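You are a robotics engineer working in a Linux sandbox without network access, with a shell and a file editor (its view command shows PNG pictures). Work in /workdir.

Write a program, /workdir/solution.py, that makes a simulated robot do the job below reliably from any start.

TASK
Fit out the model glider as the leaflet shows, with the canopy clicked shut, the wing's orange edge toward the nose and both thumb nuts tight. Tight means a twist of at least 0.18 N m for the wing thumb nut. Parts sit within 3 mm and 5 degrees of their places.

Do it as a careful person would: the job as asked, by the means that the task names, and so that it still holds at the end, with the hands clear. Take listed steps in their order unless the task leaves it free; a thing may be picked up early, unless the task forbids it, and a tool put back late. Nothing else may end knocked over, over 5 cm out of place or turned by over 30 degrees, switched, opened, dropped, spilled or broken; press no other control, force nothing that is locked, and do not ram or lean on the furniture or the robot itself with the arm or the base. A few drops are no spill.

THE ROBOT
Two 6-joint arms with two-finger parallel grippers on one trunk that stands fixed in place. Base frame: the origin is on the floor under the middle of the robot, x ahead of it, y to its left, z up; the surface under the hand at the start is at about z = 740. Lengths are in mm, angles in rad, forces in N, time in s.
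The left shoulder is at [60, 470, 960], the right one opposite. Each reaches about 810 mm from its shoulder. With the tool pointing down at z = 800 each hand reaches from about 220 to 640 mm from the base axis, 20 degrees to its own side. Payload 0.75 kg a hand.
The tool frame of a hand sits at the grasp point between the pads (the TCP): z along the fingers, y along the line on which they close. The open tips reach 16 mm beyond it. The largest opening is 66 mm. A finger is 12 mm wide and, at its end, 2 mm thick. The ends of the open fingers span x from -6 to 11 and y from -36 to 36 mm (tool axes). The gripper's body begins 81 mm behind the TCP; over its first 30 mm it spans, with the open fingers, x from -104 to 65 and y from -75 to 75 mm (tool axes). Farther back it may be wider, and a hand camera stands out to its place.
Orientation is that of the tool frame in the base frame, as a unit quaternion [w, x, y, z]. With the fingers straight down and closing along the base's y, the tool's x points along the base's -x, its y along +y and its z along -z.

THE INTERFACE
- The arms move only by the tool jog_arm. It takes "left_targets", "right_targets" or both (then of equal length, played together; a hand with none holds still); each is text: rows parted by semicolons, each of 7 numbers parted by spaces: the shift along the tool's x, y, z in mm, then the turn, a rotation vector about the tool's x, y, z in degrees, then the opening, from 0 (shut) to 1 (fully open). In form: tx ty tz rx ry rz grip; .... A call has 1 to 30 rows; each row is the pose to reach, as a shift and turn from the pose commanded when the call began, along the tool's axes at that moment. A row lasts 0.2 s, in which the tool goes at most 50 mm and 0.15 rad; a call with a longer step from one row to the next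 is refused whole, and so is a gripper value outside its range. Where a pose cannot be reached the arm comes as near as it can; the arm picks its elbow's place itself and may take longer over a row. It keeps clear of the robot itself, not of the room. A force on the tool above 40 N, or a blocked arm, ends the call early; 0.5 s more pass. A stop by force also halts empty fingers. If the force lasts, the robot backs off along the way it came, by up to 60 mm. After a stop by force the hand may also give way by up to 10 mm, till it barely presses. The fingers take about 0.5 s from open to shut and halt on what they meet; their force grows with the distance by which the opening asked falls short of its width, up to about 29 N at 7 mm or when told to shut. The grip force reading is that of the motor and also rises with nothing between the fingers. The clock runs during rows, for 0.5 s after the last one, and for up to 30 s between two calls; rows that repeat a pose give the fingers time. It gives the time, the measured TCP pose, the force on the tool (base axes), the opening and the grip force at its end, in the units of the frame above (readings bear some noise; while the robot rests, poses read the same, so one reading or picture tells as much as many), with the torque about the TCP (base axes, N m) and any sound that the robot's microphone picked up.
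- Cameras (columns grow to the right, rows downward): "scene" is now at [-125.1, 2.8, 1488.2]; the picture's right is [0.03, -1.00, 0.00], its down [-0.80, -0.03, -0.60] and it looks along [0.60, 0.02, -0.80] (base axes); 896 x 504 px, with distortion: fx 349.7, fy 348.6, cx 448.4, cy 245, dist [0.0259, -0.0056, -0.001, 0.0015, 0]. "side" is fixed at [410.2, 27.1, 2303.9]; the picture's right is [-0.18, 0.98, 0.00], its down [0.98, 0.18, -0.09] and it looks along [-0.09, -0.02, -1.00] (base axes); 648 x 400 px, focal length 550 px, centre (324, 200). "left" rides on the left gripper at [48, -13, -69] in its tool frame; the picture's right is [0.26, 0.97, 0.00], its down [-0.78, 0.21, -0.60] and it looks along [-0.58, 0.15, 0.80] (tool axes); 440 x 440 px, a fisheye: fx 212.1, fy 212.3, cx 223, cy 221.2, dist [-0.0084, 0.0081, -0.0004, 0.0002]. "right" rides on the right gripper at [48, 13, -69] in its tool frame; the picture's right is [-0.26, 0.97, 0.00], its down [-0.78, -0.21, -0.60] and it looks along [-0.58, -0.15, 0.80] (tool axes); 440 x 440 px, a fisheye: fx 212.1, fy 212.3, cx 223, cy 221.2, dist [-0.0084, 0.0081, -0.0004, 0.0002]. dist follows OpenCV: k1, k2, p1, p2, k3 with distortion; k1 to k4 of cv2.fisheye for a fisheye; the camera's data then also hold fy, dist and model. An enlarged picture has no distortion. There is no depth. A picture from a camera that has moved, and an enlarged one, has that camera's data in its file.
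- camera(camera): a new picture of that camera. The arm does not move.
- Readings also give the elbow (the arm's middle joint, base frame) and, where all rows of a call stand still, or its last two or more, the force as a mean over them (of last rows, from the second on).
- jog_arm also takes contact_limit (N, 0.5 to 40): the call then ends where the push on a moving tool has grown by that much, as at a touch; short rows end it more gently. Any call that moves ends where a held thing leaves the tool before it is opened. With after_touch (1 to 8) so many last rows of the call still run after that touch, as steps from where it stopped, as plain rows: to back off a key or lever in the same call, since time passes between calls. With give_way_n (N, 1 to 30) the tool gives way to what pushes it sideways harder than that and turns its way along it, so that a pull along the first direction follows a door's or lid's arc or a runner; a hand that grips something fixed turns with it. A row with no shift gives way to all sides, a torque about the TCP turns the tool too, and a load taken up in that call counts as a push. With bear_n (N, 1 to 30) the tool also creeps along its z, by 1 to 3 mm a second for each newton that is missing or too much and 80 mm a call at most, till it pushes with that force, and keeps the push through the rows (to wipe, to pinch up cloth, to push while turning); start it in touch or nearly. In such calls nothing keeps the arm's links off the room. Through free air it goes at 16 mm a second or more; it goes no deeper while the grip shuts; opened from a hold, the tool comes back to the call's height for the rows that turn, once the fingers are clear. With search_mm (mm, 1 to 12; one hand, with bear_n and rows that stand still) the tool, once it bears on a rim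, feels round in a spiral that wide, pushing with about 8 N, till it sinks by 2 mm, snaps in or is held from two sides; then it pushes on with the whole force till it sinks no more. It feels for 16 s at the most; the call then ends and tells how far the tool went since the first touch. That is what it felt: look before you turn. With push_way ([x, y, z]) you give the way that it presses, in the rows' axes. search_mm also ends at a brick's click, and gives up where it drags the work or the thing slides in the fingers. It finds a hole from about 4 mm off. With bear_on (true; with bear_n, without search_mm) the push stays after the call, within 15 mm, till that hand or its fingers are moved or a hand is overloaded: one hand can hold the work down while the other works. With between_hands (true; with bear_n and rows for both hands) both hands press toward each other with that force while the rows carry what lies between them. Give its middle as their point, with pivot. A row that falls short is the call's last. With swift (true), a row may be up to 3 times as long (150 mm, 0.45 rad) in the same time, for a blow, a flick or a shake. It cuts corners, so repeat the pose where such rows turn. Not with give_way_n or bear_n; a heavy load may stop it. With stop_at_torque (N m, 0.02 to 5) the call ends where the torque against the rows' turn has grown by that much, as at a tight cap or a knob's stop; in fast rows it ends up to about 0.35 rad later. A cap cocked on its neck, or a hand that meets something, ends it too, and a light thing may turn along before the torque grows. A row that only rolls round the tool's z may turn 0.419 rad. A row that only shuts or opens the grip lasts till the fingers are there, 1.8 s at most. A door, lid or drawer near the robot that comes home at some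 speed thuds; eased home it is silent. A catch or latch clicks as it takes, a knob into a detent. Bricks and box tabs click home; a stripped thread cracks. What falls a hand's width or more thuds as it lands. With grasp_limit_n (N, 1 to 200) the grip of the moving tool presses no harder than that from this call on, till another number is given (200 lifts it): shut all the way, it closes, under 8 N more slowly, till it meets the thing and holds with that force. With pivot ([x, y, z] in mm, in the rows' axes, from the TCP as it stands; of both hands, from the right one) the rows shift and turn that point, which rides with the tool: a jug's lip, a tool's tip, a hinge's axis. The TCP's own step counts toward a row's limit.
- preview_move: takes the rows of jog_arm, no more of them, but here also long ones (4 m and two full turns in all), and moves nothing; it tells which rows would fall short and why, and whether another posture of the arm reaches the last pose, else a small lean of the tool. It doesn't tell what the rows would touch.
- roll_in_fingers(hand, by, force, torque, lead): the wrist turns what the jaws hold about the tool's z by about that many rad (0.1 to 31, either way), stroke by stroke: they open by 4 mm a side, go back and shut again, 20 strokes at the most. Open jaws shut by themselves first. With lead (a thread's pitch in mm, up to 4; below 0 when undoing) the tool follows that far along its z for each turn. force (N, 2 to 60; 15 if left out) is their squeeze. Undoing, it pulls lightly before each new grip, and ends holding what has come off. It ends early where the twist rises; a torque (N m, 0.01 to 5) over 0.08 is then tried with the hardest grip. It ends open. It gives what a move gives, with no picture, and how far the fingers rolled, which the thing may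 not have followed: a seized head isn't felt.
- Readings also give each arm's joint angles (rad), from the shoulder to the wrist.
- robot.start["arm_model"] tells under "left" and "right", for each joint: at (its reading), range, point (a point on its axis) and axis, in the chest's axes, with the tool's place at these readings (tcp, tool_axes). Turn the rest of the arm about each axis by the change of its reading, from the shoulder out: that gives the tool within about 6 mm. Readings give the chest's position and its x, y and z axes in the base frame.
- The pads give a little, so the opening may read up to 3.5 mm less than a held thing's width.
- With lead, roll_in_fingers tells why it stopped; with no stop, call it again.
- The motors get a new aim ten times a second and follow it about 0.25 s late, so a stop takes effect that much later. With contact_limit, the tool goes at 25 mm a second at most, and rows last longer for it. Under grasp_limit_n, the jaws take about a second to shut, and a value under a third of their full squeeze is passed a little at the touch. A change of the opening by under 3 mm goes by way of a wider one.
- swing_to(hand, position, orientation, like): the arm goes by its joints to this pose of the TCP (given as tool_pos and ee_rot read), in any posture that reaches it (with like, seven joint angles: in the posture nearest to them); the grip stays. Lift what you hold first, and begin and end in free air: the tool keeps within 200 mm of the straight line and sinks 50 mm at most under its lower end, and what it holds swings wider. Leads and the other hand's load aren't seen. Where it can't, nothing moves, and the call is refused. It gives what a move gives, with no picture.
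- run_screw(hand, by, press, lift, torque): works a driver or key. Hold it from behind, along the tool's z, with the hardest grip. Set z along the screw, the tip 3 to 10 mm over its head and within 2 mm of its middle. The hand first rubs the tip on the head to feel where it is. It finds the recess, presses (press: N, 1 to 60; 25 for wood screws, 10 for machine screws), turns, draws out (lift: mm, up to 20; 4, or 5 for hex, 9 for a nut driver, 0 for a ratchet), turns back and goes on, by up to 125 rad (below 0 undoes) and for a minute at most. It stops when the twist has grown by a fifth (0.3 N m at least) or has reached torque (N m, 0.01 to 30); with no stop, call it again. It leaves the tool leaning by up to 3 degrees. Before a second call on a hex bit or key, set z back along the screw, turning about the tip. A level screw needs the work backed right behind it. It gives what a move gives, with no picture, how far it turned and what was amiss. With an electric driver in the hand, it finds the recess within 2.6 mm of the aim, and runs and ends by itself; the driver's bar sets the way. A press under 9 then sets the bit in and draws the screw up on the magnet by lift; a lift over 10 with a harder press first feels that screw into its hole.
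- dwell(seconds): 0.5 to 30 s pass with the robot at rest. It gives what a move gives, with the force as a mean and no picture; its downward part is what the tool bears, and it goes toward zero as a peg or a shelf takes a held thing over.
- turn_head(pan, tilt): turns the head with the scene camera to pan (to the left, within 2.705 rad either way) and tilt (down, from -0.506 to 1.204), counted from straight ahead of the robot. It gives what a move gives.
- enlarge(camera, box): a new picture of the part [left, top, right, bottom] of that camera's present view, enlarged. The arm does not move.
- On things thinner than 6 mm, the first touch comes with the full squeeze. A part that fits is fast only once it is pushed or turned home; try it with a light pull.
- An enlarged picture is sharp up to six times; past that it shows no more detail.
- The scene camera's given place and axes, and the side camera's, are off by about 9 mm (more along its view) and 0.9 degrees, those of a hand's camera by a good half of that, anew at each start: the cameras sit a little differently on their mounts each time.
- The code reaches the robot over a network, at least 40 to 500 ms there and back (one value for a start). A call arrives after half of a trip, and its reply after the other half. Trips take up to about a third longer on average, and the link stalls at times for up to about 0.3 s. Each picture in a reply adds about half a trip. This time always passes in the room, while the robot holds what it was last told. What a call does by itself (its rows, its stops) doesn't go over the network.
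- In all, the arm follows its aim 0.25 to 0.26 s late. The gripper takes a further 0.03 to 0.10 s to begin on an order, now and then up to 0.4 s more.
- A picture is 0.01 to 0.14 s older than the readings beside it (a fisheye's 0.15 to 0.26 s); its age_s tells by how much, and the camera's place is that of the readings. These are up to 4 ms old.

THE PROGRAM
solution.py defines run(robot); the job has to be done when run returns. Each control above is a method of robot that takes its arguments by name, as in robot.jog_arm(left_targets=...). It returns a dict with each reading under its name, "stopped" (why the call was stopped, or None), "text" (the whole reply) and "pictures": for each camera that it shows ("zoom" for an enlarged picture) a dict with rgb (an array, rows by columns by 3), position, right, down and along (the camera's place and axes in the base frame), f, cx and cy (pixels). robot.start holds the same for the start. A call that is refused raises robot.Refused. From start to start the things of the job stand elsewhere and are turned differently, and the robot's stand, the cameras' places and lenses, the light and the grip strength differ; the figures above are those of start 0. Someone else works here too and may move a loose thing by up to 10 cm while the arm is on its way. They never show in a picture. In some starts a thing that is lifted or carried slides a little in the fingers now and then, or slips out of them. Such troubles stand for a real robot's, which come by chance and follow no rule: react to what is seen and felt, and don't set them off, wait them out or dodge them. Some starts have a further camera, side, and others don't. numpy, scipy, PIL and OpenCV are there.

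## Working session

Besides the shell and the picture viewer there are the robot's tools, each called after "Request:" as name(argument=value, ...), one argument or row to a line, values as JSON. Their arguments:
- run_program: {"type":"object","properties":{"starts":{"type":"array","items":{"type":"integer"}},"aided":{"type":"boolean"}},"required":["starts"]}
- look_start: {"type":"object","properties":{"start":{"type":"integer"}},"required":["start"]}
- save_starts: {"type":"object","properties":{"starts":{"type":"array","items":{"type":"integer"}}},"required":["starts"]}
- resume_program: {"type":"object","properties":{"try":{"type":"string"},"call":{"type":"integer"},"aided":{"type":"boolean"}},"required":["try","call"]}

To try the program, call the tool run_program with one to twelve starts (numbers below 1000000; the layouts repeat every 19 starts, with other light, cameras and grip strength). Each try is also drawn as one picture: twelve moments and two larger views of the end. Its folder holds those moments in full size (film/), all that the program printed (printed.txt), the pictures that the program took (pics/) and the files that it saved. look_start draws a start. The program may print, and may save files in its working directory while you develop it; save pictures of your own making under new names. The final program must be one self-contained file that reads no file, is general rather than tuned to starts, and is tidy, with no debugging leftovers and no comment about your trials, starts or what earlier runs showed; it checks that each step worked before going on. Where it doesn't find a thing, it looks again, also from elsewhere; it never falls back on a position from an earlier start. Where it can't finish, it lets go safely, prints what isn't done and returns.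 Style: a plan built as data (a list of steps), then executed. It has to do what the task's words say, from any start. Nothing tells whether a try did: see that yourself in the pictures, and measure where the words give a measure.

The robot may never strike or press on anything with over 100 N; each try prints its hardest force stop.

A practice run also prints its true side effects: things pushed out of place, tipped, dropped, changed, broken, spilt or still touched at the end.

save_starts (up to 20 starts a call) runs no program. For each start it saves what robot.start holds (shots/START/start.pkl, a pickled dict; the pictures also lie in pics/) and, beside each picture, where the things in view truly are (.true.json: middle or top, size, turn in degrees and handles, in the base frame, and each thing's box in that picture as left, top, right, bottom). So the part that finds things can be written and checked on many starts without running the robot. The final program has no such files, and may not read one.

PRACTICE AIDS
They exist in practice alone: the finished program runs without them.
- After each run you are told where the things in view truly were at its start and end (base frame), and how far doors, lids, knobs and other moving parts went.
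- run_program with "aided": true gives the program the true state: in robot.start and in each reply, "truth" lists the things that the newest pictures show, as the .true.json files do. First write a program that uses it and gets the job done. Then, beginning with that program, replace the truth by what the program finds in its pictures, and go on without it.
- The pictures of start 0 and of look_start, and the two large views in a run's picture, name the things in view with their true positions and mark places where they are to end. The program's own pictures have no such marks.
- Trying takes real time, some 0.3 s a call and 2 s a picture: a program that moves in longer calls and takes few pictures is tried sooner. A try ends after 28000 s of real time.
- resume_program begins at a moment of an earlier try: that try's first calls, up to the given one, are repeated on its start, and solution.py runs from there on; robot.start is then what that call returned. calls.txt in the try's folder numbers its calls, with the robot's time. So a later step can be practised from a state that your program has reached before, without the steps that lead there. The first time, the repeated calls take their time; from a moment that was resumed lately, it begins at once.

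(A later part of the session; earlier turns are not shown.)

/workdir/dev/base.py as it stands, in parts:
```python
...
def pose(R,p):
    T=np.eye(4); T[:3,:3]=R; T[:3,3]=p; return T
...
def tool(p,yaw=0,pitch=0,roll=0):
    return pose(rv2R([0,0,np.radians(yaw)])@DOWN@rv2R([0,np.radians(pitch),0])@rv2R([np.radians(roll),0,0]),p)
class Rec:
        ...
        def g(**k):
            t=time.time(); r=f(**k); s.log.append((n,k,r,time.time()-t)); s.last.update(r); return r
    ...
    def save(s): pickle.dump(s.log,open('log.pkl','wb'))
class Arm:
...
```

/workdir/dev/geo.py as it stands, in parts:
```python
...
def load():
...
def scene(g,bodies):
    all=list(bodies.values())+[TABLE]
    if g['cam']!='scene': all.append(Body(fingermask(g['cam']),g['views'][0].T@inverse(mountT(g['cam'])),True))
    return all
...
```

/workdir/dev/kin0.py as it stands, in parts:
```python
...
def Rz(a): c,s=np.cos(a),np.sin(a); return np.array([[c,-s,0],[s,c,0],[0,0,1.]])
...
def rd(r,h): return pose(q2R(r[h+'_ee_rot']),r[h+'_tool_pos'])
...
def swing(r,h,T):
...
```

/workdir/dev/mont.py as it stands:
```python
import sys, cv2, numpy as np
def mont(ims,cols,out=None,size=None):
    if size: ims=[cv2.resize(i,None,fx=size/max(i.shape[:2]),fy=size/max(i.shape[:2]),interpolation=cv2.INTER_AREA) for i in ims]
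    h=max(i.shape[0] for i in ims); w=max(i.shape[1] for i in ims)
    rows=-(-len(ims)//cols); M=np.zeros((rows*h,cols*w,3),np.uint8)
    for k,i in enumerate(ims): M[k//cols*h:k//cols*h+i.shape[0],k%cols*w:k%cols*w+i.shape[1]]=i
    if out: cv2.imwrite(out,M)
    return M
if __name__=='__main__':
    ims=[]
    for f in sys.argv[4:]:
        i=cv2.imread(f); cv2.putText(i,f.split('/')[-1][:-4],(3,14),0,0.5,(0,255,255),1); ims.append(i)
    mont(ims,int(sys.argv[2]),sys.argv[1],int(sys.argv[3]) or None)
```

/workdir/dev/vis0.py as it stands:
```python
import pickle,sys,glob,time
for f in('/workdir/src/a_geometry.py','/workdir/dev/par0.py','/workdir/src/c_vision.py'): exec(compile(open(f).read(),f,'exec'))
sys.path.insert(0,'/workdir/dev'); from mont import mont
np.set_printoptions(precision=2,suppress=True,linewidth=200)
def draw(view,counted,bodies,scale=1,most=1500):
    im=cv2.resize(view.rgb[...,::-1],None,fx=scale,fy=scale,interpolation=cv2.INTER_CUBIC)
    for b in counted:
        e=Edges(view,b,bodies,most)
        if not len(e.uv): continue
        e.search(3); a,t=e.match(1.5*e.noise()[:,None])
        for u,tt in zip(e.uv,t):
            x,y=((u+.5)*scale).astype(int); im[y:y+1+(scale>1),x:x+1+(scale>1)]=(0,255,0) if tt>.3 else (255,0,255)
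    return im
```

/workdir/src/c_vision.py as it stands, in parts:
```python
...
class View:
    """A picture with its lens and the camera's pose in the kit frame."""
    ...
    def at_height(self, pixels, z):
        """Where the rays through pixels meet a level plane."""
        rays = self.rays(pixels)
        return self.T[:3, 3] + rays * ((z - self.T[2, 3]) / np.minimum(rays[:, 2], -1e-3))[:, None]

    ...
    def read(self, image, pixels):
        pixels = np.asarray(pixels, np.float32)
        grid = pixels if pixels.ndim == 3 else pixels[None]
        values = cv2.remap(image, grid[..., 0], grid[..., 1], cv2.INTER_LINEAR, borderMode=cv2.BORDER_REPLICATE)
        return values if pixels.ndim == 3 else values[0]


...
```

View /workdir/start0/pics/000_scene.png

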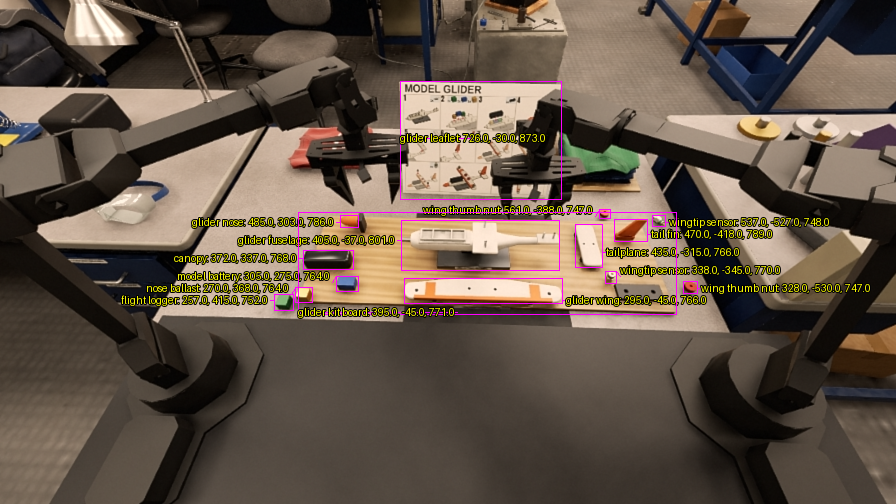

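```bash
cd /workdir; cat dev/geo.py; cat dev/ba.py; python3 -c "
import pickle; P=pickle.load(open('w/ba3.pkl','rb')); print(type(P)); 
P=P if isinstance(P,dict) else P[0]
print({k:round(float(v),1) for k,v in P.items()})"; ls runs/* | head -60; cat shots/0/pics/*scene.true.json | head -c 2500
```

```text
exec(open('/workdir/dev/vis0.py').read())
import json
B=shift(395,-45,752)
def place0():
    return dict(kit=('kit',np.eye(4)),wing=('wing',shift(-100,0,10)@turn(Z,90*DEG)),tailplane=('tailplane',shift(40,-270,10)),fin=('fin',shift(75,-369,0)),
      nose=('nose',shift(90,323,34)),canopy=('canopy',shift(-23,382,0)@turn(Z,2*DEG)),battery=('battery',shift(-90,320,0)),ballast=('ballast',shift(-125,413,0)@turn(Z,86*DEG)),
      logger=('logger',shift(-138,460,-12)@turn(Z,88*DEG)),nut=('nut',shift(-67,-485,-12)@turn(Z,-116*DEG)),sensor=('sensor',shift(-57,-300,0)@turn(Z,101*DEG)))
def fingermask(h):
    return Shape(*[('finger',np.array([(-9,s*31,18),(9,s*31,18),(-9,s*38,18),(9,s*38,18),(-30,s*30,-85),(30,s*30,-85),(-30,s*95,-85),(30,s*95,-85),(25,s*80,-45),(-25,s*80,-45)])) for s in(-1,1)])
def mountT(h):
    s=-1 if h=='left' else 1
    R=Rotation.from_matrix(np.c_[[-s*0.26,0.97,0],[-0.78,-s*0.21,-0.6],[-0.58,-s*0.15,0.8]]).as_matrix()
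    return pose(R,[48,13*s,-69])
def load():
    log=pickle.load(open('/workdir/runs/007_start0/log.pkl','rb')); G=[]; last=None
    for n,k,r,t in log:
        if 'left_tool_pos' in r: last=r
        if n=='camera': G.append(dict(cam=k['camera'],views=[View(r['pictures'][k['camera']])],r=last))
        if n=='enlarge': G[-1]['views'].append(View(r['pictures']['zoom']))
    for g in G:
        for v in g['views']: v.T=inverse(B)@v.given
    return G
TABLE=Body(Shape(('table',box(-190,500,-560,560,-40,-12.01))),np.eye(4))
def scene(g,bodies):
    all=list(bodies.values())+[TABLE]
    if g['cam']!='scene': all.append(Body(fingermask(g['cam']),g['views'][0].T@inverse(mountT(g['cam'])),True))
    return all
def mk(P,poses):
    S={k:Shape(*v) for k,v in solids(P).items()}
    return {k:Body(S[s],T.copy()) for k,(s,T) in poses.items()}
if __name__=='__main__':
    G=load(); bodies=mk(P0,place0()); ims=[]
    for g in G:
        t=time.time(); v=g['views'][0]; T0=v.T.copy(); u=unknown(g['views'],spread(8,4))
        for re in([24,14],[8,5,3]): fit([(v,list(bodies.values()),scene(g,bodies))],[u],re)
        d=twist_between(T0,v.T); print(g['cam'],d[:3],d[3:]/DEG,'%.2f %.2fs'%(Edges(v,bodies['kit'],scene(g,bodies)).support(),time.time()-t))
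        ims.append(draw(v,bodies.values(),scene(g,bodies)))
    pickle.dump([g['views'][0].T for g in G],open('w/cams.pkl','wb'))
    mont(ims[1:4]+ims[7:10]+ims[14:20],4,'w/m.png',400)
exec(open('/workdir/dev/geo.py').read().split("if __name__")[0])
def adjust(G,P,poses,rounds,fixed=('bx','by'),sig=3.0,zoom=True,only=None):
    names=[k for k in P if k not in fixed]; Pp=dict(P)
    for reach in rounds:
        bodies=mk(P,poses); base={k:np.vstack([c for m,c in v]) for k,v in solids(P).items()}
        D={k:[] for k in base}
        for j,n in enumerate(names):
            for k,v in solids({**P,n:P[n]+1e-3}).items():
                d=(np.vstack([c for m,c in v])-base[k])/1e-3
                if abs(d).max()>1e-6: D[k].append((j,d))
        bn=[k for k in bodies if k!='kit']; N=len(names)+6*len(bn)+6*len(G); E=[]
        for gi,g in enumerate(G):
            all=scene(g,bodies)
            for v in g['views'][:None if zoom else 1]:
                for k,b in bodies.items():
                    if k in g.get('skip',()): continue
                    e=Edges(v,b,all,900,4)
                    if len(e.uv)<3: continue
                    e.search(int(np.clip(reach*v.focal[0]/np.median(e.range),3,40))); E.append((gi,k,e))
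        x=np.zeros(N); JS=[]
        for gi,k,e in E:
            pts,sl=e.slopes(); cols=[]; J=[]; sh=e.body.shape
            lo,hi=sh.edge_span[e.pieces].T; f=(lo+(hi-lo)*e.fraction)[:,None]; ia,ib=sh.edge_ends[e.pieces].T
            for j,d in D[poses[k][0]]: cols.append(j); J.append((((d[ia]*(1-f)+d[ib]*f)@e.body.T[:3,:3].T)*sl).sum(1)[:,None])
            if k!='kit': o=len(names)+6*bn.index(k); cols+=range(o,o+6); J+=[sl,np.cross(pts-e.body.T[:3,3],sl)]
            o=len(names)+6*len(bn)+6*gi; cols+=range(o,o+6); J+=[-sl,-np.cross(pts-e.view.T[:3,3],sl)]
            JS.append((np.array(cols),np.hstack(J)))
        for tol in np.geomspace(.8,.2,7)*reach:
            H=np.zeros((N,N)); b=np.zeros(N); res=[]
            for (gi,k,e),(c,J) in zip(E,JS):
                t=np.maximum(tol*e.view.focal[0]/e.range,0.7); ap=e.found-(J@x[c])[:,None]; tr=e.strength/(1+(ap/t[:,None])**2)**2; i=tr.argmax(1); r=np.arange(len(i))
                w=tr[r,i]/t**2; H[np.ix_(c,c)]+=(J.T*w)@J; b[c]+=(J.T*w)@e.found[r,i]; res.append(tr[r,i])
            pr=np.r_[[sig**-2]*len(names),np.tile(np.diag(spread((2,2,.3),(.1,.1,2))),len(bn)),np.tile(np.diag(spread(10,3)),len(G))]
            b[:len(names)]+=[(Pp[n]-P[n])/sig**2 for n in names]
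            x=np.linalg.solve(H+np.diag(pr),b)
        for j,n in enumerate(names): P[n]+=x[j]
        for j,k in enumerate(bn): o=len(names)+6*j; poses[k]=(poses[k][0],nudge(poses[k][1],x[o:o+6]))
        for j,g in enumerate(G):
            o=len(names)+6*len(bn)+6*j; T=nudge(g['views'][0].T,x[o:o+6])
            for v in g['views']: v.T=T
        print(reach,np.concatenate(res).mean(),abs(x[:len(names)]).max())
    sd=np.sqrt(np.diag(np.linalg.inv(H+np.diag(pr))))
    print(' '.join('%s=%.2f%s'%(n,P[n],'?' if sd[j]>.3 else '') for j,n in enumerate(names)))
    for k in bn: print(k,poses[k][1][:3,3],rotvec(poses[k][1])/DEG)
def show(G,P,poses,which,cols=4,size=400,scale=1):
    bodies=mk(P,poses); mont([draw(G[i]['views'][j],bodies.values(),scene(G[i],bodies),scale) for i,j in which],cols,'/workdir/w/m.png',size)
if __name__=='__main__':
    G=load(); P=dict(P0); poses=place0()
    for g,T in zip(G,pickle.load(open('w/cams.pkl','rb'))):
        for v in g['views']: v.T=T
    adjust(G,P,poses,[7,7,5,5,4,3,3,2,2,1.5,1])
    pickle.dump((P,poses,[g['views'][0].T for g in G]),open('w/ba.pkl','wb'))
    show(G,P,poses,[(i,1) for i in(1,4,6,7,8,10,12,13,15,16,17,19)])
<class 'tuple'>
{'bz1': 63.1, 'bz2': 63.9, 'br2': 8.0, 'r1': 28.1, 'r2': 110.0, 'r3': 4.9, 'r4': 40.1, 'r5': 4.8, 'r6': 25.1, 'k0': 5.7, 'k1': -5.7, 'k2': 49.8, 'bre': 1.6, 'bx': 135.0, 'by': 429.4, 'fx': 10.0, 'fz': 57.6, 'fr': 23.8, 'fy0': 153.5, 'fy1': -30.0, 'cr': 16.1, 'cy': 172.1, 'pr': 6.0, 'py': 195.7, 'br0': 22.9, 'by1': -83.6, 'br': 10.0, 'by2': -180.0, 'dw': 21.4, 'dy0': 30.1, 'dy1': 151.9, 'dz': 74.5, 'ww': 16.4, 'wy0': 41.1, 'wy1': 147.9, 'wz': 82.6, 'wt': 2.8, 'w1': 73.2, 'w2': 117.1, 'sx': 46.0, 'sy0': -33.9, 'sy1': 24.0, 'sz0': 69.2, 'sz1': 74.8, 'stx': 30.0, 'sty': -5.0, 'str': 3.0, 'stz': 98.9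, 'tw': 14.1, 'ty0': -177.9, 'ty1': -127.9, 'tz0': 68.2, 'tz1': 75.0, 'p0': -164.9, 'p1': -140.9, 'pinr': 2.5, 'pinz': 94.8, 'ax': 45.0, 'ay0': -69.9, 'ay1': 109.8, 'az': 14.1, 'hx0': -110.0, 'hx1': -70.3, 'hy0': -409.8, 'hy1': -310.2, 'hz': 9.8, 'hh0': -390.0, 'hh1': -330.0, 'hhr': 5.1, 'nx': 14.8, 'ny0': 309.9, 'ny1': 321.7, 'nz': 50.3, 'nx0': 90.0, 'wle': 27.9, 'wte': -28.3, 'wmid': 59.6, 'wtip': 180.2, 'wtt': -12.3, 'wr': 11.6, 'wr2': 18.8, 'wth': 8.9, 'whx': -0.1, 'why': 30.0, 'whr': 3.3, 'wsx': 7.9, 'wsy': 152.0, 'wsr': 4.2, 'wox': 19.1, 'woy': 157.5, 'wo1': 107.9, 'wo2': 132.0, 'wo3': -15.1, 'wer': 2.9, 'px': 23.2, 'pyy': 65.2, 'prr': 11.7, 'pth': 7.9, 'phr': 2.5, 'ph0': -12.0, 'ph1': 12.0, 'per': 2.6, 'f0': -23.1, 'f1': 22.6, 'fw': 6.4, 'fb': 13.5, 'ft': 3.2, 'fa0': -22.8, 'fa1': 23.3, 'fb0': -30.0, 'fb1': -6.0, 'fh': 74.8, 'frr': 3.6, 'n0': 16.2, 'n1': 16.1, 'n2': 15.3, 'n3': 12.9, 'n4': 8.6, 'n5': 2.8, 'nh1': 16.5, 'nh2': 26.1, 'nh3': 36.1, 'nh4': 45.1, 'nh5': 51.4, 'cl': 57.0, 'cw': 19.8, 'ch': 32.0, 'crr': 8.6, 'cer': 7.2, 'nur': 13.0, 'nuh': 12.9, 'nuo': 3.3, 'e0': 4.1, 'e1': 6.8, 'e2': 18.8, 'e3': 8.0, 'e4': 29.0, 'e5': 3.0, 'e6': 34.9, 'e7': 20.6, 'e8': 28.5, 'ehex': 9.8}
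runs/002_start0:
calls.txt
film
film.png
pics
printed.txt
solution.py

runs/003_start0:
calls.txt
film
film.png
log.pkl
pics
printed.txt
solution.py

runs/004_start0:
calls.txt
data.pkl
film
film.png
log.pkl
pics
printed.txt
solution.py

runs/004_start5:
calls.txt
data.pkl
film
film.png
log.pkl
pics
printed.txt
solution.py

runs/005_start0:
calls.txt
data.pkl
film
film.png
log.pkl
pics
printed.txt
solution.py

runs/005_start5:
calls.txt
data.pkl
film
film.png
log.pkl
pics
printed.txt
solution.py

runs/006_start0:
calls.txt
data.pkl
{"time_s": 0.0, "things": [{"name": "glider fuselage", "centre": [405.0, -37.0, 801.0], "size": [376.0, 92.0, 99.0], "yaw": -90.0, "tilt": 0, "foot_top_z": [752.0, 851.0], "box": [401, 220, 559, 270]}, {"name": "nose ballast", "centre": [270.0, 368.0, 764.0], "size": [24.0, 26.0, 24.0], "yaw": -4.0, "tilt": 0, "foot_top_z": [752.0, 776.0], "box": [295, 287, 312, 302]}, {"name": "model battery", "centre": [305.0, 275.0, 764.0], "size": [40.0, 26.0, 24.0], "yaw": -90.0, "tilt": 0, "foot_top_z": [752.0, 776.0], "box": [336, 276, 358, 291]}, {"name": "flight logger", "centre": [257.0, 415.0, 752.0], "size": [28.0, 26.0, 24.0], "yaw": -2.0, "tilt": 0, "foot_top_z": [740.0, 764.0], "box": [274, 294, 293, 310]}, {"name": "glider wing", "centre": [295.0, -45.0, 766.0], "size": [56.0, 354.0, 9.0], "yaw": 0.0, "tilt": 0, "foot_top_z": [762.0, 771.0], "box": [404, 278, 562, 303]}, {"name": "wingtip sensor", "centre": [537.0, -527.0, 748.0], "size": [17.0, 20.0, 36.0], "yaw": -58.0, "tilt": 90, "foot_top_z": [736.0, 761.0], "box": [652, 215, 665, 226]}, {"name": "wingtip sensor", "centre": [338.0, -345.0, 770.0], "size": [17.0, 20.0, 36.0], "yaw": 101.0, "tilt": 0, "foot_top_z": [752.0, 788.0], "box": [605, 271, 616, 283]}, {"name": "tailplane", "centre":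 [435.0, -315.0, 766.0], "size": [46.0, 126.0, 8.0], "yaw": -90.0, "tilt": 0, "foot_top_z": [762.0, 770.0], "box": [575, 224, 602, 267]}, {"name": "tail fin", "centre": [470.0, -418.0, 789.0], "size": [52.0, 13.0, 75.0], "yaw": -90.0, "tilt": 0, "foot_top_z": [752.0, 827.0], "box": [614, 219, 647, 241]}, {"name": "glider nose", "centre": [485.0, 303.0, 786.0], "size": [32.0, 32.0, 51.0], "yaw": 89.0, "tilt": 90, "foot_top_z": [769.0, 802.0], "box": [340, 215, 358, 227]}, {"name": "canopy", "centre": [372.0, 337.0, 768.0], "size": [114.0, 40.0, 32.0], "yaw": 92.0, "tilt": 0, "foot_top_z": [752.0, 784.0], "box": [303, 250, 353, 269]}, {"name": "wing thumb nut", "centre": [328.0, -530.0, 747.0], "size": [26.0, 26.0, 15.0], "yaw": -116.0, "tilt": 0, "foot_top_z": [740.0, 755.0], "box": [683, 281, 697, 293]}, {"name": "wing thumb nut", "centre": [561.0, -388.0, 747.0], "size": [26.0, 26.0, 15.0], "yaw": 29.0, "tilt": 0, "foot_top_z": [740.0, 755.0], "box": [599, 209, 610, 218]}, {"name": "glider kit board", "centre": [395.0, -45.0, 771.0], "size": [860.0, 270.0, 62.0], "yaw": -90.0, "tilt": 0, "foot_top_z": [740.0, 802.0], "box": [298, 212, 676, 314]}, {"name": "glider leaflet", "centre": [726.0, -30.0, 873.0], "size": [42
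```

```bash
cd /workdir; ls runs/007_start0/pics | head -70 | tr '\n' ' '; python3 dev/mont.py w/m.png 2 440 start0/pics/000_left.png start0/pics/000_right.png runs/007_start0/pics/$(ls runs/007_start0/pics | grep left.png | sed -n 6p) runs/007_start0/pics/$(ls runs/007_start0/pics | grep right.png | sed -n 7p)
```

```text
000_left.json 000_left.png 000_right.json 000_right.png 000_scene.json 000_scene.png 000_side.json 000_side.png 004_scene.json 004_scene.png 005_zoom.json 005_zoom.png 006_zoom.json 006_zoom.png 007_zoom.json 007_zoom.png 008_zoom.json 008_zoom.png 009_zoom.json 009_zoom.png 011_left.json 011_left.png 012_zoom.json 012_zoom.png 016_left.json 016_left.png 017_zoom.json 017_zoom.png 021_left.json 021_left.png 022_zoom.json 022_zoom.png 025_left.json 025_left.png 026_zoom.json 026_zoom.png 030_left.json 030_left.png 031_zoom.json 031_zoom.png 035_left.json 035_left.png 036_zoom.json 036_zoom.png 039_left.json 039_left.png 040_zoom.json 040_zoom.png 044_left.json 044_left.png 045_zoom.json 045_zoom.png 048_left.json 048_left.png 049_zoom.json 049_zoom.png 051_left.json 051_left.png 052_zoom.json 052_zoom.png 056_left.json 056_left.png 057_zoom.json 057_zoom.png 060_left.json 060_left.png 061_zoom.json 061_zoom.png 065_right.json 065_right.png 
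```

View /workdir/w/m.png

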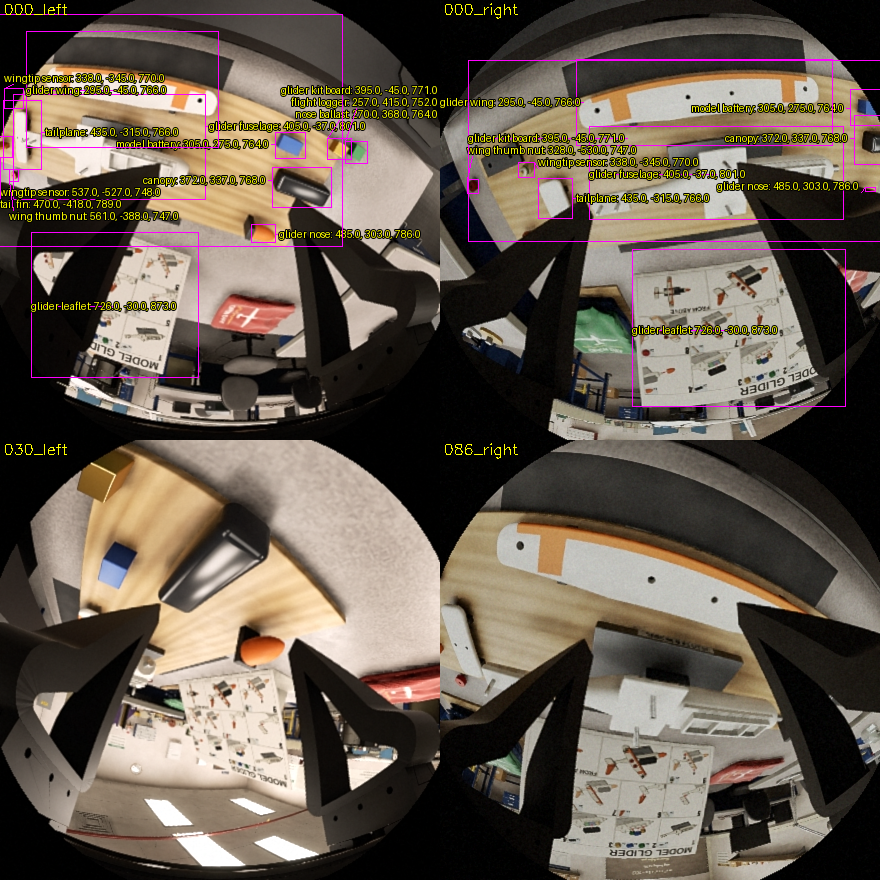

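```bash
cd /workdir; cat > dev/t1.py <<'E'
exec(open('/workdir/dev/vis0.py').read())
import json
ims=[]
for K in (0,12,15):
    s=pickle.load(open(f'shots/{K}/start.pkl','rb'))
    print(K,list(s['pictures']))
    if 'side' in s['pictures']: ims.append(s['pictures']['side']['rgb'][...,::-1])
    if K==15:
        for t in json.load(open(glob.glob(f'shots/{K}/pics/*scene.true.json')[0]))['things']: print(t['name'],t['centre'],t['yaw'],t['tilt'])
mont(ims[:2],2,'w/m.png')
print(s.keys())
E
python3 dev/t1.py
```

```text
0 ['scene', 'right', 'left', 'side']
12 ['scene', 'right', 'left', 'side']
15 ['scene', 'right', 'left', 'side']
glider fuselage [405.0, -37.0, 801.0] -90.0 0
nose ballast [276.0, 436.0, 752.0] 14.0 0
model battery [284.0, 298.0, 764.0] -161.0 0
flight logger [270.0, 403.0, 754.0] 157.0 90
glider wing [295.0, -45.0, 766.0] 0.0 0
wingtip sensor [311.0, -305.0, 770.0] 27.0 0
wingtip sensor [262.0, -253.0, 770.0] 136.0 0
tailplane [435.0, -315.0, 766.0] -90.0 0
tail fin [470.0, -418.0, 789.0] -90.0 0
glider nose [485.0, 303.0, 786.0] 89.0 90
canopy [398.0, 403.0, 764.0] 165.0 14
wing thumb nut [570.0, -236.0, 747.0] 176.0 0
wing thumb nut [247.0, -365.0, 752.0] 90.0 90
glider kit board [395.0, -45.0, 771.0] -90.0 0
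dict_keys(['stopped', 'text', 't', 'left_tool_pos', 'left_ee_rot', 'left_wrist_force', 'left_wrist_torque', 'left_finger_gap', 'left_grip_force', 'left_joint angles', 'left_elbow', 'right_tool_pos', 'right_ee_rot', 'right_wrist_force', 'right_wrist_torque', 'right_finger_gap', 'right_grip_force', 'right_joint angles', 'right_elbow', 'chest position', 'chest axes', 'head pan, tilt', 'pictures', 'arm_model'])
```

View /workdir/w/m.png

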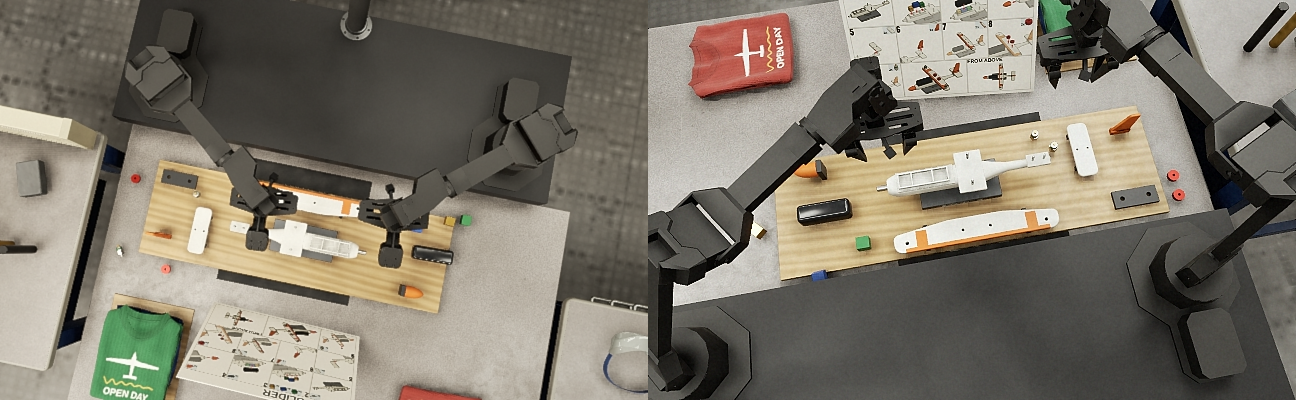

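```bash
cd /workdir; cat > dev/t1.py <<'E'
exec(open('/workdir/dev/vis0.py').read())
import json
s=pickle.load(open(f'shots/0/start.pkl','rb'))
a=View(s['pictures']['side']); b=View(s['pictures']['scene'])
for z in (760,790,820,833,850):
    print(z,a.at_height([(113,119),(549,203),(571,56)],z)[:,:2].round().tolist(),b.at_height([(300,325),(448,323),(600,320)],z)[:,:2].round().tolist())
s=pickle.load(open(f'shots/12/start.pkl','rb'))
a=View(s['pictures']['side']); b=View(s['pictures']['scene'])
for z in (760,790,820,833,850):
    print(z,a.at_height([(1226-648,210),(800-648,284)],z)[:,:2].round().tolist())
print(s['arm_model']['left'])
for K in range(19):
    for t in json.load(open(glob.glob(f'shots/{K}/pics/*scene.true.json')[0]))['things']:
        if t['centre'][0]<250: print(K,t['name'],t['centre'],t['yaw'],t['tilt'])
E
python3 dev/t1.py
```

```text
760 [[149.0, -634.0], [160.0, 627.0], [-275.0, 628.0]] [[191.0, 342.0], [206.0, 14.0], [226.0, -325.0]]
790 [[154.0, -621.0], [165.0, 616.0], [-261.0, 616.0]] [[178.0, 328.0], [193.0, 13.0], [211.0, -311.0]]
820 [[159.0, -609.0], [170.0, 604.0], [-248.0, 605.0]] [[165.0, 314.0], [179.0, 13.0], [197.0, -298.0]]
833 [[162.0, -603.0], [172.0, 599.0], [-242.0, 600.0]] [[159.0, 308.0], [173.0, 13.0], [191.0, -292.0]]
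850 [[164.0, -596.0], [174.0, 592.0], [-235.0, 593.0]] [[152.0, 300.0], [165.0, 12.0], [182.0, -284.0]]
760 [[183.0, -645.0], [192.0, 293.0]]
790 [[177.0, -628.0], [185.0, 284.0]]
820 [[170.0, -611.0], [179.0, 275.0]]
833 [[168.0, -604.0], [176.0, 272.0]]
850 [[164.0, -594.0], [172.0, 266.0]]
{'at': [0.9697, 0.59184, 0.0, 0.91577, -0.00035, 1.65876, 0.96307], 'range': [[-3.05433, 3.05433], [-1.81514, 1.22173], [0.0, 0.0], [0.03491, 3.10669], [-3.05433, 3.05433], [-1.8326, 2.19911], [-3.05433, 3.05433]], 'point': [[60.0, 470.0, -48.1], [60.0, 470.0, 0.0], [60.0, 470.0, 0.0], [182.6, 291.2, 215.7], [295.5, 126.6, 228.4], [351.9, 44.3, 234.7], [350.5, 46.5, 130.0]], 'axis': [[0.0, 0.0, -1.0], [0.8247, 0.5656, 0.0], [0.0, 0.0, 0.0], [0.8247, 0.5656, 0.0], [-0.5644, 0.8231, -0.0631], [0.8247, 0.5656, 0.0003], [0.0138, -0.0206, 0.9997]], 'slides': [False, False, False, False, False, False, False], 'tcp': [349.3, 48.4, 35.0], 'tool_axes': [[-0.9999, 0.0056, 0.0132], [0.0059, 0.9998, 0.0206], [-0.013, 0.0206, -0.9997]]}
2 wing thumb nut [242.0, -532.0, 752.0] -44.0 58
6 model battery [239.0, 304.0, 758.0] 27.0 17
12 model battery [193.0, 249.0, 758.0] 4.0 22
12 glider wing [245.0, -95.0, 766.0] 0.0 0
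12 wing thumb nut [244.0, -555.0, 747.0] -134.0 0
13 wingtip sensor [239.0, -293.0, 758.0] 107.0 0
15 wing thumb nut [247.0, -365.0, 752.0] 90.0 90
18 model battery [213.0, 252.0, 764.0] -32.0 0
18 glider wing [245.0, -95.0, 766.0] 0.0 0
```

```bash
cd /workdir
cat > dev/e4.py <<'E'
def run(robot):
    r=Rec(robot)
    def pix(p,target):
        v=np.array([p['right'],p['down'],p['along']])@(np.array(target)-p['position'])
        if p.get('model')=='fisheye':
            th=np.arctan2(np.hypot(*v[:2]),v[2]); return v[:2]/np.hypot(*v[:2])*th*p['f']+[p['cx'],p['cy']]
        return v[:2]/v[2]*p['f']+[p['cx'],p['cy']]
    def go(h,T,**k):
        a=Arm(r,h); a.grip=k.pop('grip',1.0); return a.go(T,**k)
    def shot(h,target,dist,yaw,pitch,zoom=45):
        T=tool([0,0,0],yaw,pitch); R=T[:3,:3]; cam=np.array([48,-13 if h=='left' else 13,-69.])
        d=np.array([-0.25,0,1.]); d/=np.linalg.norm(d)
        T[:3,3]=np.array(target)-R@(cam+d*dist)
        up=T.copy(); up[2,3]=max(up[2,3],900)
        if not swing(r,h,up): return
        go(h,T)
        p=r.camera(camera=h)['pictures'][h]; u=pix(p,target)
        r.enlarge(camera=h,box=[int(np.clip(x,0,439)) for x in(u[0]-zoom,u[1]-zoom,u[0]+zoom,u[1]+zoom)])
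        go(h,up)
    try:
        swing(r,'left',tool([300,450,1050]))
        z=np.array([0.11,0.99,0.0]); z/=np.linalg.norm(z); x=np.array([-0.69,0.08,0.71]); x-=z*(x@z); x/=np.linalg.norm(x)
        P=np.array([330,-50,1020.])
        p=r.camera(camera='scene')['pictures']['scene']; u=pix(p,P-70*z)
        for roll in (0,90,180,-90):
            T=pose(np.c_[x,np.cross(z,x),z]@Rz(np.radians(roll)),P)
            if swing(r,'right',T):
                r.enlarge(camera='scene',box=[int(v) for v in (u[0]-110,u[1]-75,u[0]+110,u[1]+75)])
                v=pix(p,P-20*z); r.enlarge(camera='scene',box=[int(v) for v in (v[0]-50,v[1]-35,v[0]+50,v[1]+35)])
                if roll==0:
                    go('right',rd(r.last,'right'),grip=0.0); r.enlarge(camera='scene',box=[int(v) for v in (u[0]-110,u[1]-75,u[0]+110,u[1]+75)]); go('right',rd(r.last,'right'),grip=1.0)
        swing(r,'right',tool([400,-420,950]))
        shot('right',(247,-365,752),130,0,0,40); shot('right',(247,-365,752),130,90,-10,40); shot('right',(570,-236,747),130,45,-50,40)
        swing(r,'right',tool([400,-420,950]))
        for h,T in(('left',tool([500,520,800],-90,0)),('right',tool([330,-500,810],90,0))):
            up=T.copy(); up[2,3]=920; swing(r,h,up); go(h,T)
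            for g in(1,.66,.33,0):
                x=go(h,rd(r.last,h),grip=g,hold=2); print(h,g,x[h+'_finger_gap'],x[h+'_grip_force'])
                r.camera(camera=h); r.enlarge(camera=h,box=[110,110,330,330])
            go(h,up,grip=0)
        # stiffness
        h='left'; T=tool([335,130,772],-60,0); up=T.copy(); up[2,3]=900; swing(r,h,up)
        a=Arm(r,h); a.grip=0; a.cmd=up.copy(); T[2,3]=790; a.go(T)
        for k in range(16):
            T[2,3]-=2; x=a.go(T,hold=2); print('z',T[2,3],x[h+'_tool_pos'],x[h+'_wrist_force'])
            if x[h+'_wrist_force'][2]>25 or x['stopped']: break
        r.camera(camera=h)
        T[2,3]=820; a.go(T)
        T=tool([350,90,815],-90,0); a.go(T); r.camera(camera=h)
        for k in range(16):
            T[0,3]+=3; x=a.go(T,hold=2); print('x',T[0,3],x[h+'_tool_pos'],x[h+'_wrist_force'])
            if x[h+'_wrist_force'][0]<-20 or x['stopped']: break
        r.camera(camera=h)
        T[0,3]=345; a.go(T); T[2,3]=900; a.go(T)
    finally:
        r.save()
        print(sum(x[3] for x in r.log))
E
cat dev/base.py > solution.py; grep -v '^from base' dev/kin0.py >> solution.py; cat dev/e4.py >> solution.py; python3 -c "import solution"
```

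```text
(no output)
```

Request:
run_program(
  starts=[15],
)

```text
start 15: the program ran to its end; ended at 111 s after 104 calls; force stops 0; side effects: none; picture: runs/008_start15/film.png
truly, at the start (base frame, mm): glider fuselage middle [405.0, -37.0, 801.0], turned -90.0 degrees; nose ballast middle [276.0, 436.0, 752.0], turned 14.0 degrees; model battery middle [284.0, 298.0, 764.0], turned -161.0 degrees; flight logger middle [270.0, 403.0, 754.0], turned 157.0 degrees; glider wing middle [295.0, -45.0, 766.0], turned 0.0 degrees; wingtip sensor middle [311.0, -305.0, 770.0], turned 27.0 degrees; wingtip sensor middle [262.0, -253.0, 770.0], turned 136.0 degrees; tailplane middle [435.0, -315.0, 766.0], turned -90.0 degrees; tail fin middle [470.0, -418.0, 789.0], turned -90.0 degrees; glider nose middle [485.0, 303.0, 786.0], turned 89.0 degrees; canopy middle [398.0, 403.0, 764.0], turned 165.0 degrees; wing thumb nut middle [570.0, -236.0, 747.0], turned 176.0 degrees; wing thumb nut middle [247.0, -365.0, 752.0], turned 90.0 degrees; glider kit board middle [395.0, -45.0, 771.0], turned -90.0 degrees
truly, at the end (base frame, mm): glider fuselage middle [412.0, -40.0, 801.0], turned -95.0 degrees; nose ballast middle [276.0, 436.0, 752.0], turned 14.0 degrees; model battery middle [284.0, 298.0, 764.0], turned -161.0 degrees; flight logger middle [270.0, 403.0, 754.0], turned 157.0 degrees; glider wing middle [295.0, -45.0, 766.0], turned 0.0 degrees; wingtip sensor middle [311.0, -305.0, 770.0], turned 27.0 degrees; wingtip sensor middle [262.0, -253.0, 770.0], turned 136.0 degrees; tailplane middle [435.0, -315.0, 766.0], turned -90.0 degrees; tail fin middle [470.0, -418.0, 789.0], turned -90.0 degrees; glider nose middle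 [485.0, 303.0, 786.0], turned 61.0 degrees; canopy middle [399.0, 403.0, 764.0], turned 165.0 degrees; wing thumb nut middle [570.0, -236.0, 747.0], turned 176.0 degrees; wing thumb nut middle [247.0, -365.0, 752.0], turned 90.0 degrees; glider kit board middle [395.0, -45.0, 771.0], turned -90.0 degrees; test rod middle [570.0, -710.0, 930.0], turned 95.0 degrees; glider leaflet middle [726.0, 24.0, 873.0], turned -90.0 degrees
l [ 300.  450. 1050.] dt 1.7 [ -3. -15.  -1.   2.  -2.  -4.] 
r [ 330.  -50. 1020.] dt 4.0 [-7. -8. -2. -2. -4.  9.] 
r [ 330.  -50. 1020.] dt 4.2 [ -3. -10.  -6.   5.  -4.   0.] 
r [ 330.  -50. 1020.] dt 2.5 [-3. -9. -6.  6. -9.  3.] 
r [ 330.  -50. 1020.] dt 2.4 [ -3. -10.  -6.  12.  -5.  -2.] 
r [ 400. -420.  950.] dt 3.8 [ -6. -22. -15.   2.  -0.  -8.] 
r [ 263. -378.  900.] dt 1.5 [  9. -17.   3.  -0.  -4.   6.] 
r [ 260. -359.  900.] dt 2.1 [ -4. -12.  -2.   3.  -2.  -7.] 
r [ 556. -269.  900.] dt 2.1 [ -5.  -7. -16.  12.  -4.  -4.] 
r [ 400. -420.  950.] dt 2.5 [ -5. -21.  -3.  -2.   2.   8.] 
l [500. 520. 920.] dt 2.2 [ -5.  -5. -20.   1.   2. -10.] 
left 1 66.0 0.0
left 0.66 43.9 0.1
left 0.33 22.1 0.1
left 0 0.0 24.1
r [ 330. -500.  920.] dt 2.1 [ -7. -19.   2.   2.  -5. -10.] 
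right 1 66.0 0.1
right 0.66 43.9 0.0
right 0.33 22.1 0.0
right 0 0.0 24.8
l [335. 130. 900.] dt 2.0 [ 4. -9. -2. -2. -1.  8.] 
z 788.0 [334.1, 132.5, 784.2] [0.8, -0.9, 3.5]
z 786.0 [334.3, 132.9, 782.2] [-0.4, -0.4, 3.9]
z 784.0 [334.1, 132.6, 780.5] [0.8, 0.1, 3.6]
z 782.0 [334.1, 132.7, 779.0] [0.3, 0.2, 3.9]
z 780.0 [333.9, 133.0, 776.4] [-0.6, 0.6, 3.1]
z 778.0 [333.9, 132.6, 774.3] [0.8, -0.1, 3.4]
z 776.0 [333.8, 133.4, 771.2] [-0.9, 1.4, 2.5]
z 774.0 [334.1, 133.3, 770.1] [0.6, 0.1, 3.3]
z 772.0 [334.2, 133.4, 769.0] [-1.0, 1.5, 6.7]
z 770.0 [334.2, 133.3, 769.0] [-1.4, 3.2, 10.3]
z 768.0 [334.3, 133.3, 768.9] [0.1, 0.8, 13.7]
z 766.0 [334.3, 133.3, 768.9] [-1.3, 2.3, 18.0]
z 764.0 [334.4, 133.3, 768.9] [-3.1, 5.0, 21.1]
z 762.0 [334.4, 133.3, 768.9] [-4.3, 6.0, 23.7]
z 760.0 [334.5, 133.2, 768.8] [-5.1, 7.3, 27.2]
x 353.0 [349.0, 95.3, 807.9] [-6.1, 7.9, 1.5]
x 356.0 [350.3, 94.3, 807.8] [-6.6, 9.4, 2.5]
x 359.0 [353.5, 93.9, 807.0] [-6.2, 6.7, 1.4]
x 362.0 [356.5, 93.6, 807.2] [-6.9, 6.9, 0.6]
x 365.0 [359.4, 93.9, 807.1] [-7.2, 7.2, 1.3]
x 368.0 [362.5, 94.3, 807.2] [-7.3, 6.9, 1.3]
x 371.0 [365.3, 93.8, 806.9] [-7.0, 8.1, 2.0]
x 374.0 [365.7, 93.7, 806.7] [-8.4, 8.2, 2.5]
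x 377.0 [366.2, 93.5, 806.7] [-12.1, 11.0, 4.7]
x 380.0 [369.3, 92.5, 807.4] [-10.7, 11.1, 3.9]
x 383.0 [371.0, 91.7, 807.5] [-10.9, 9.6, 4.5]
x 386.0 [374.1, 90.9, 807.9] [-11.1, 9.5, 5.5]
x 389.0 [376.9, 90.2, 808.3] [-12.2, 9.7, 5.2]
x 392.0 [379.4, 89.6, 808.6] [-12.4, 9.5, 5.0]
x 395.0 [382.6, 89.1, 808.6] [-13.0, 9.8, 6.0]
x 398.0 [384.7, 88.8, 808.5] [-12.3, 9.4, 5.7]
211.55417823791504
```

```bash
cd /workdir; ls runs/008_start15/pics/*.png | xargs -n1 basename | tr '\n' ' '; F=($(ls runs/008_start15/pics/*zoom.png)); python3 dev/mont.py w/m.png 2 700 ${F[0]} ${F[2]} ${F[3]} ${F[4]} ${F[5]} ${F[7]}
```

```text
000_left.png 000_right.png 000_scene.png 000_side.png 002_scene.png 004_zoom.png 005_zoom.png 008_zoom.png 012_zoom.png 013_zoom.png 015_zoom.png 016_zoom.png 018_zoom.png 020_zoom.png 025_right.png 026_zoom.png 031_right.png 032_zoom.png 037_right.png 038_zoom.png 045_left.png 046_zoom.png 049_left.png 050_zoom.png 052_left.png 053_zoom.png 055_left.png 056_zoom.png 062_right.png 063_zoom.png 066_right.png 067_zoom.png 069_right.png 070_zoom.png 072_right.png 073_zoom.png 097_left.png 100_left.png 121_left.png 
```

View /workdir/w/m.png

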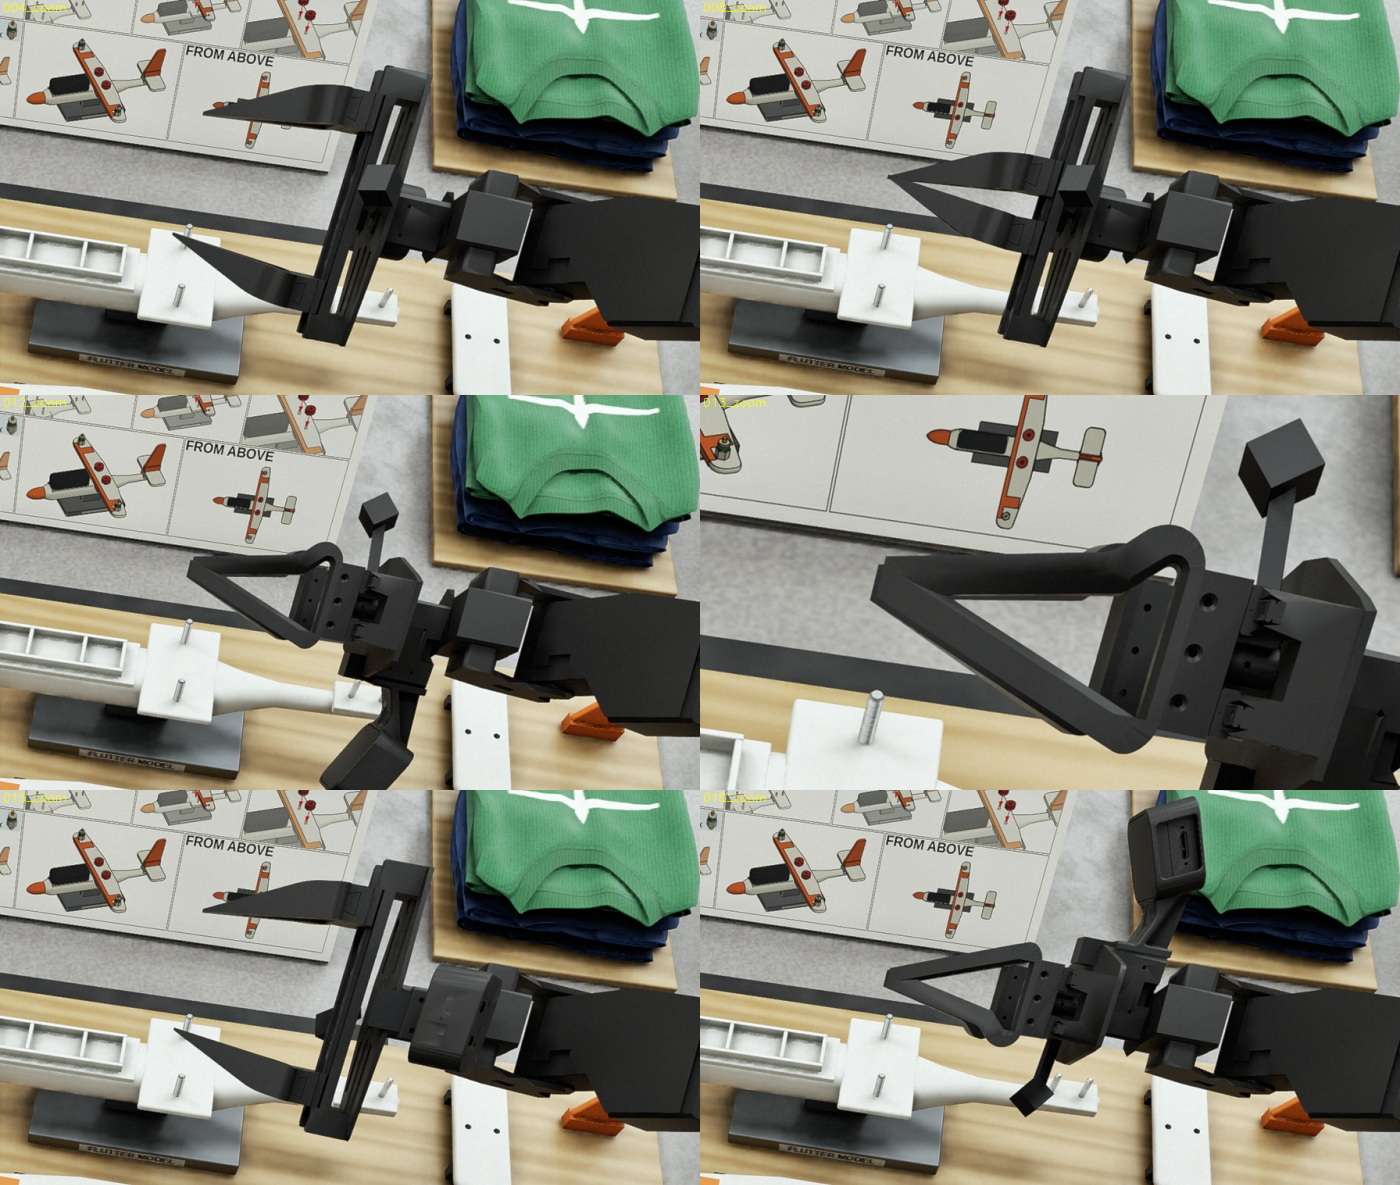

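```bash
cd /workdir; P=runs/008_start15/pics; python3 dev/mont.py w/m.png 4 380 $P/026_zoom.png $P/032_zoom.png $P/038_zoom.png $P/097_left.png $P/063_zoom.png $P/067_zoom.png $P/070_zoom.png $P/073_zoom.png $P/046_zoom.png $P/050_zoom.png $P/053_zoom.png $P/056_zoom.png; python3 -c "
import cv2,numpy as np
a=cv2.imread('$P/005_zoom.png'); b=cv2.imread('$P/013_zoom.png'); g=lambda i:(255*(i/255.)**0.55).astype('uint8')
cv2.imwrite('w/m2.png',np.hstack([g(a),g(b)]))"
```

```text
(no output)
```

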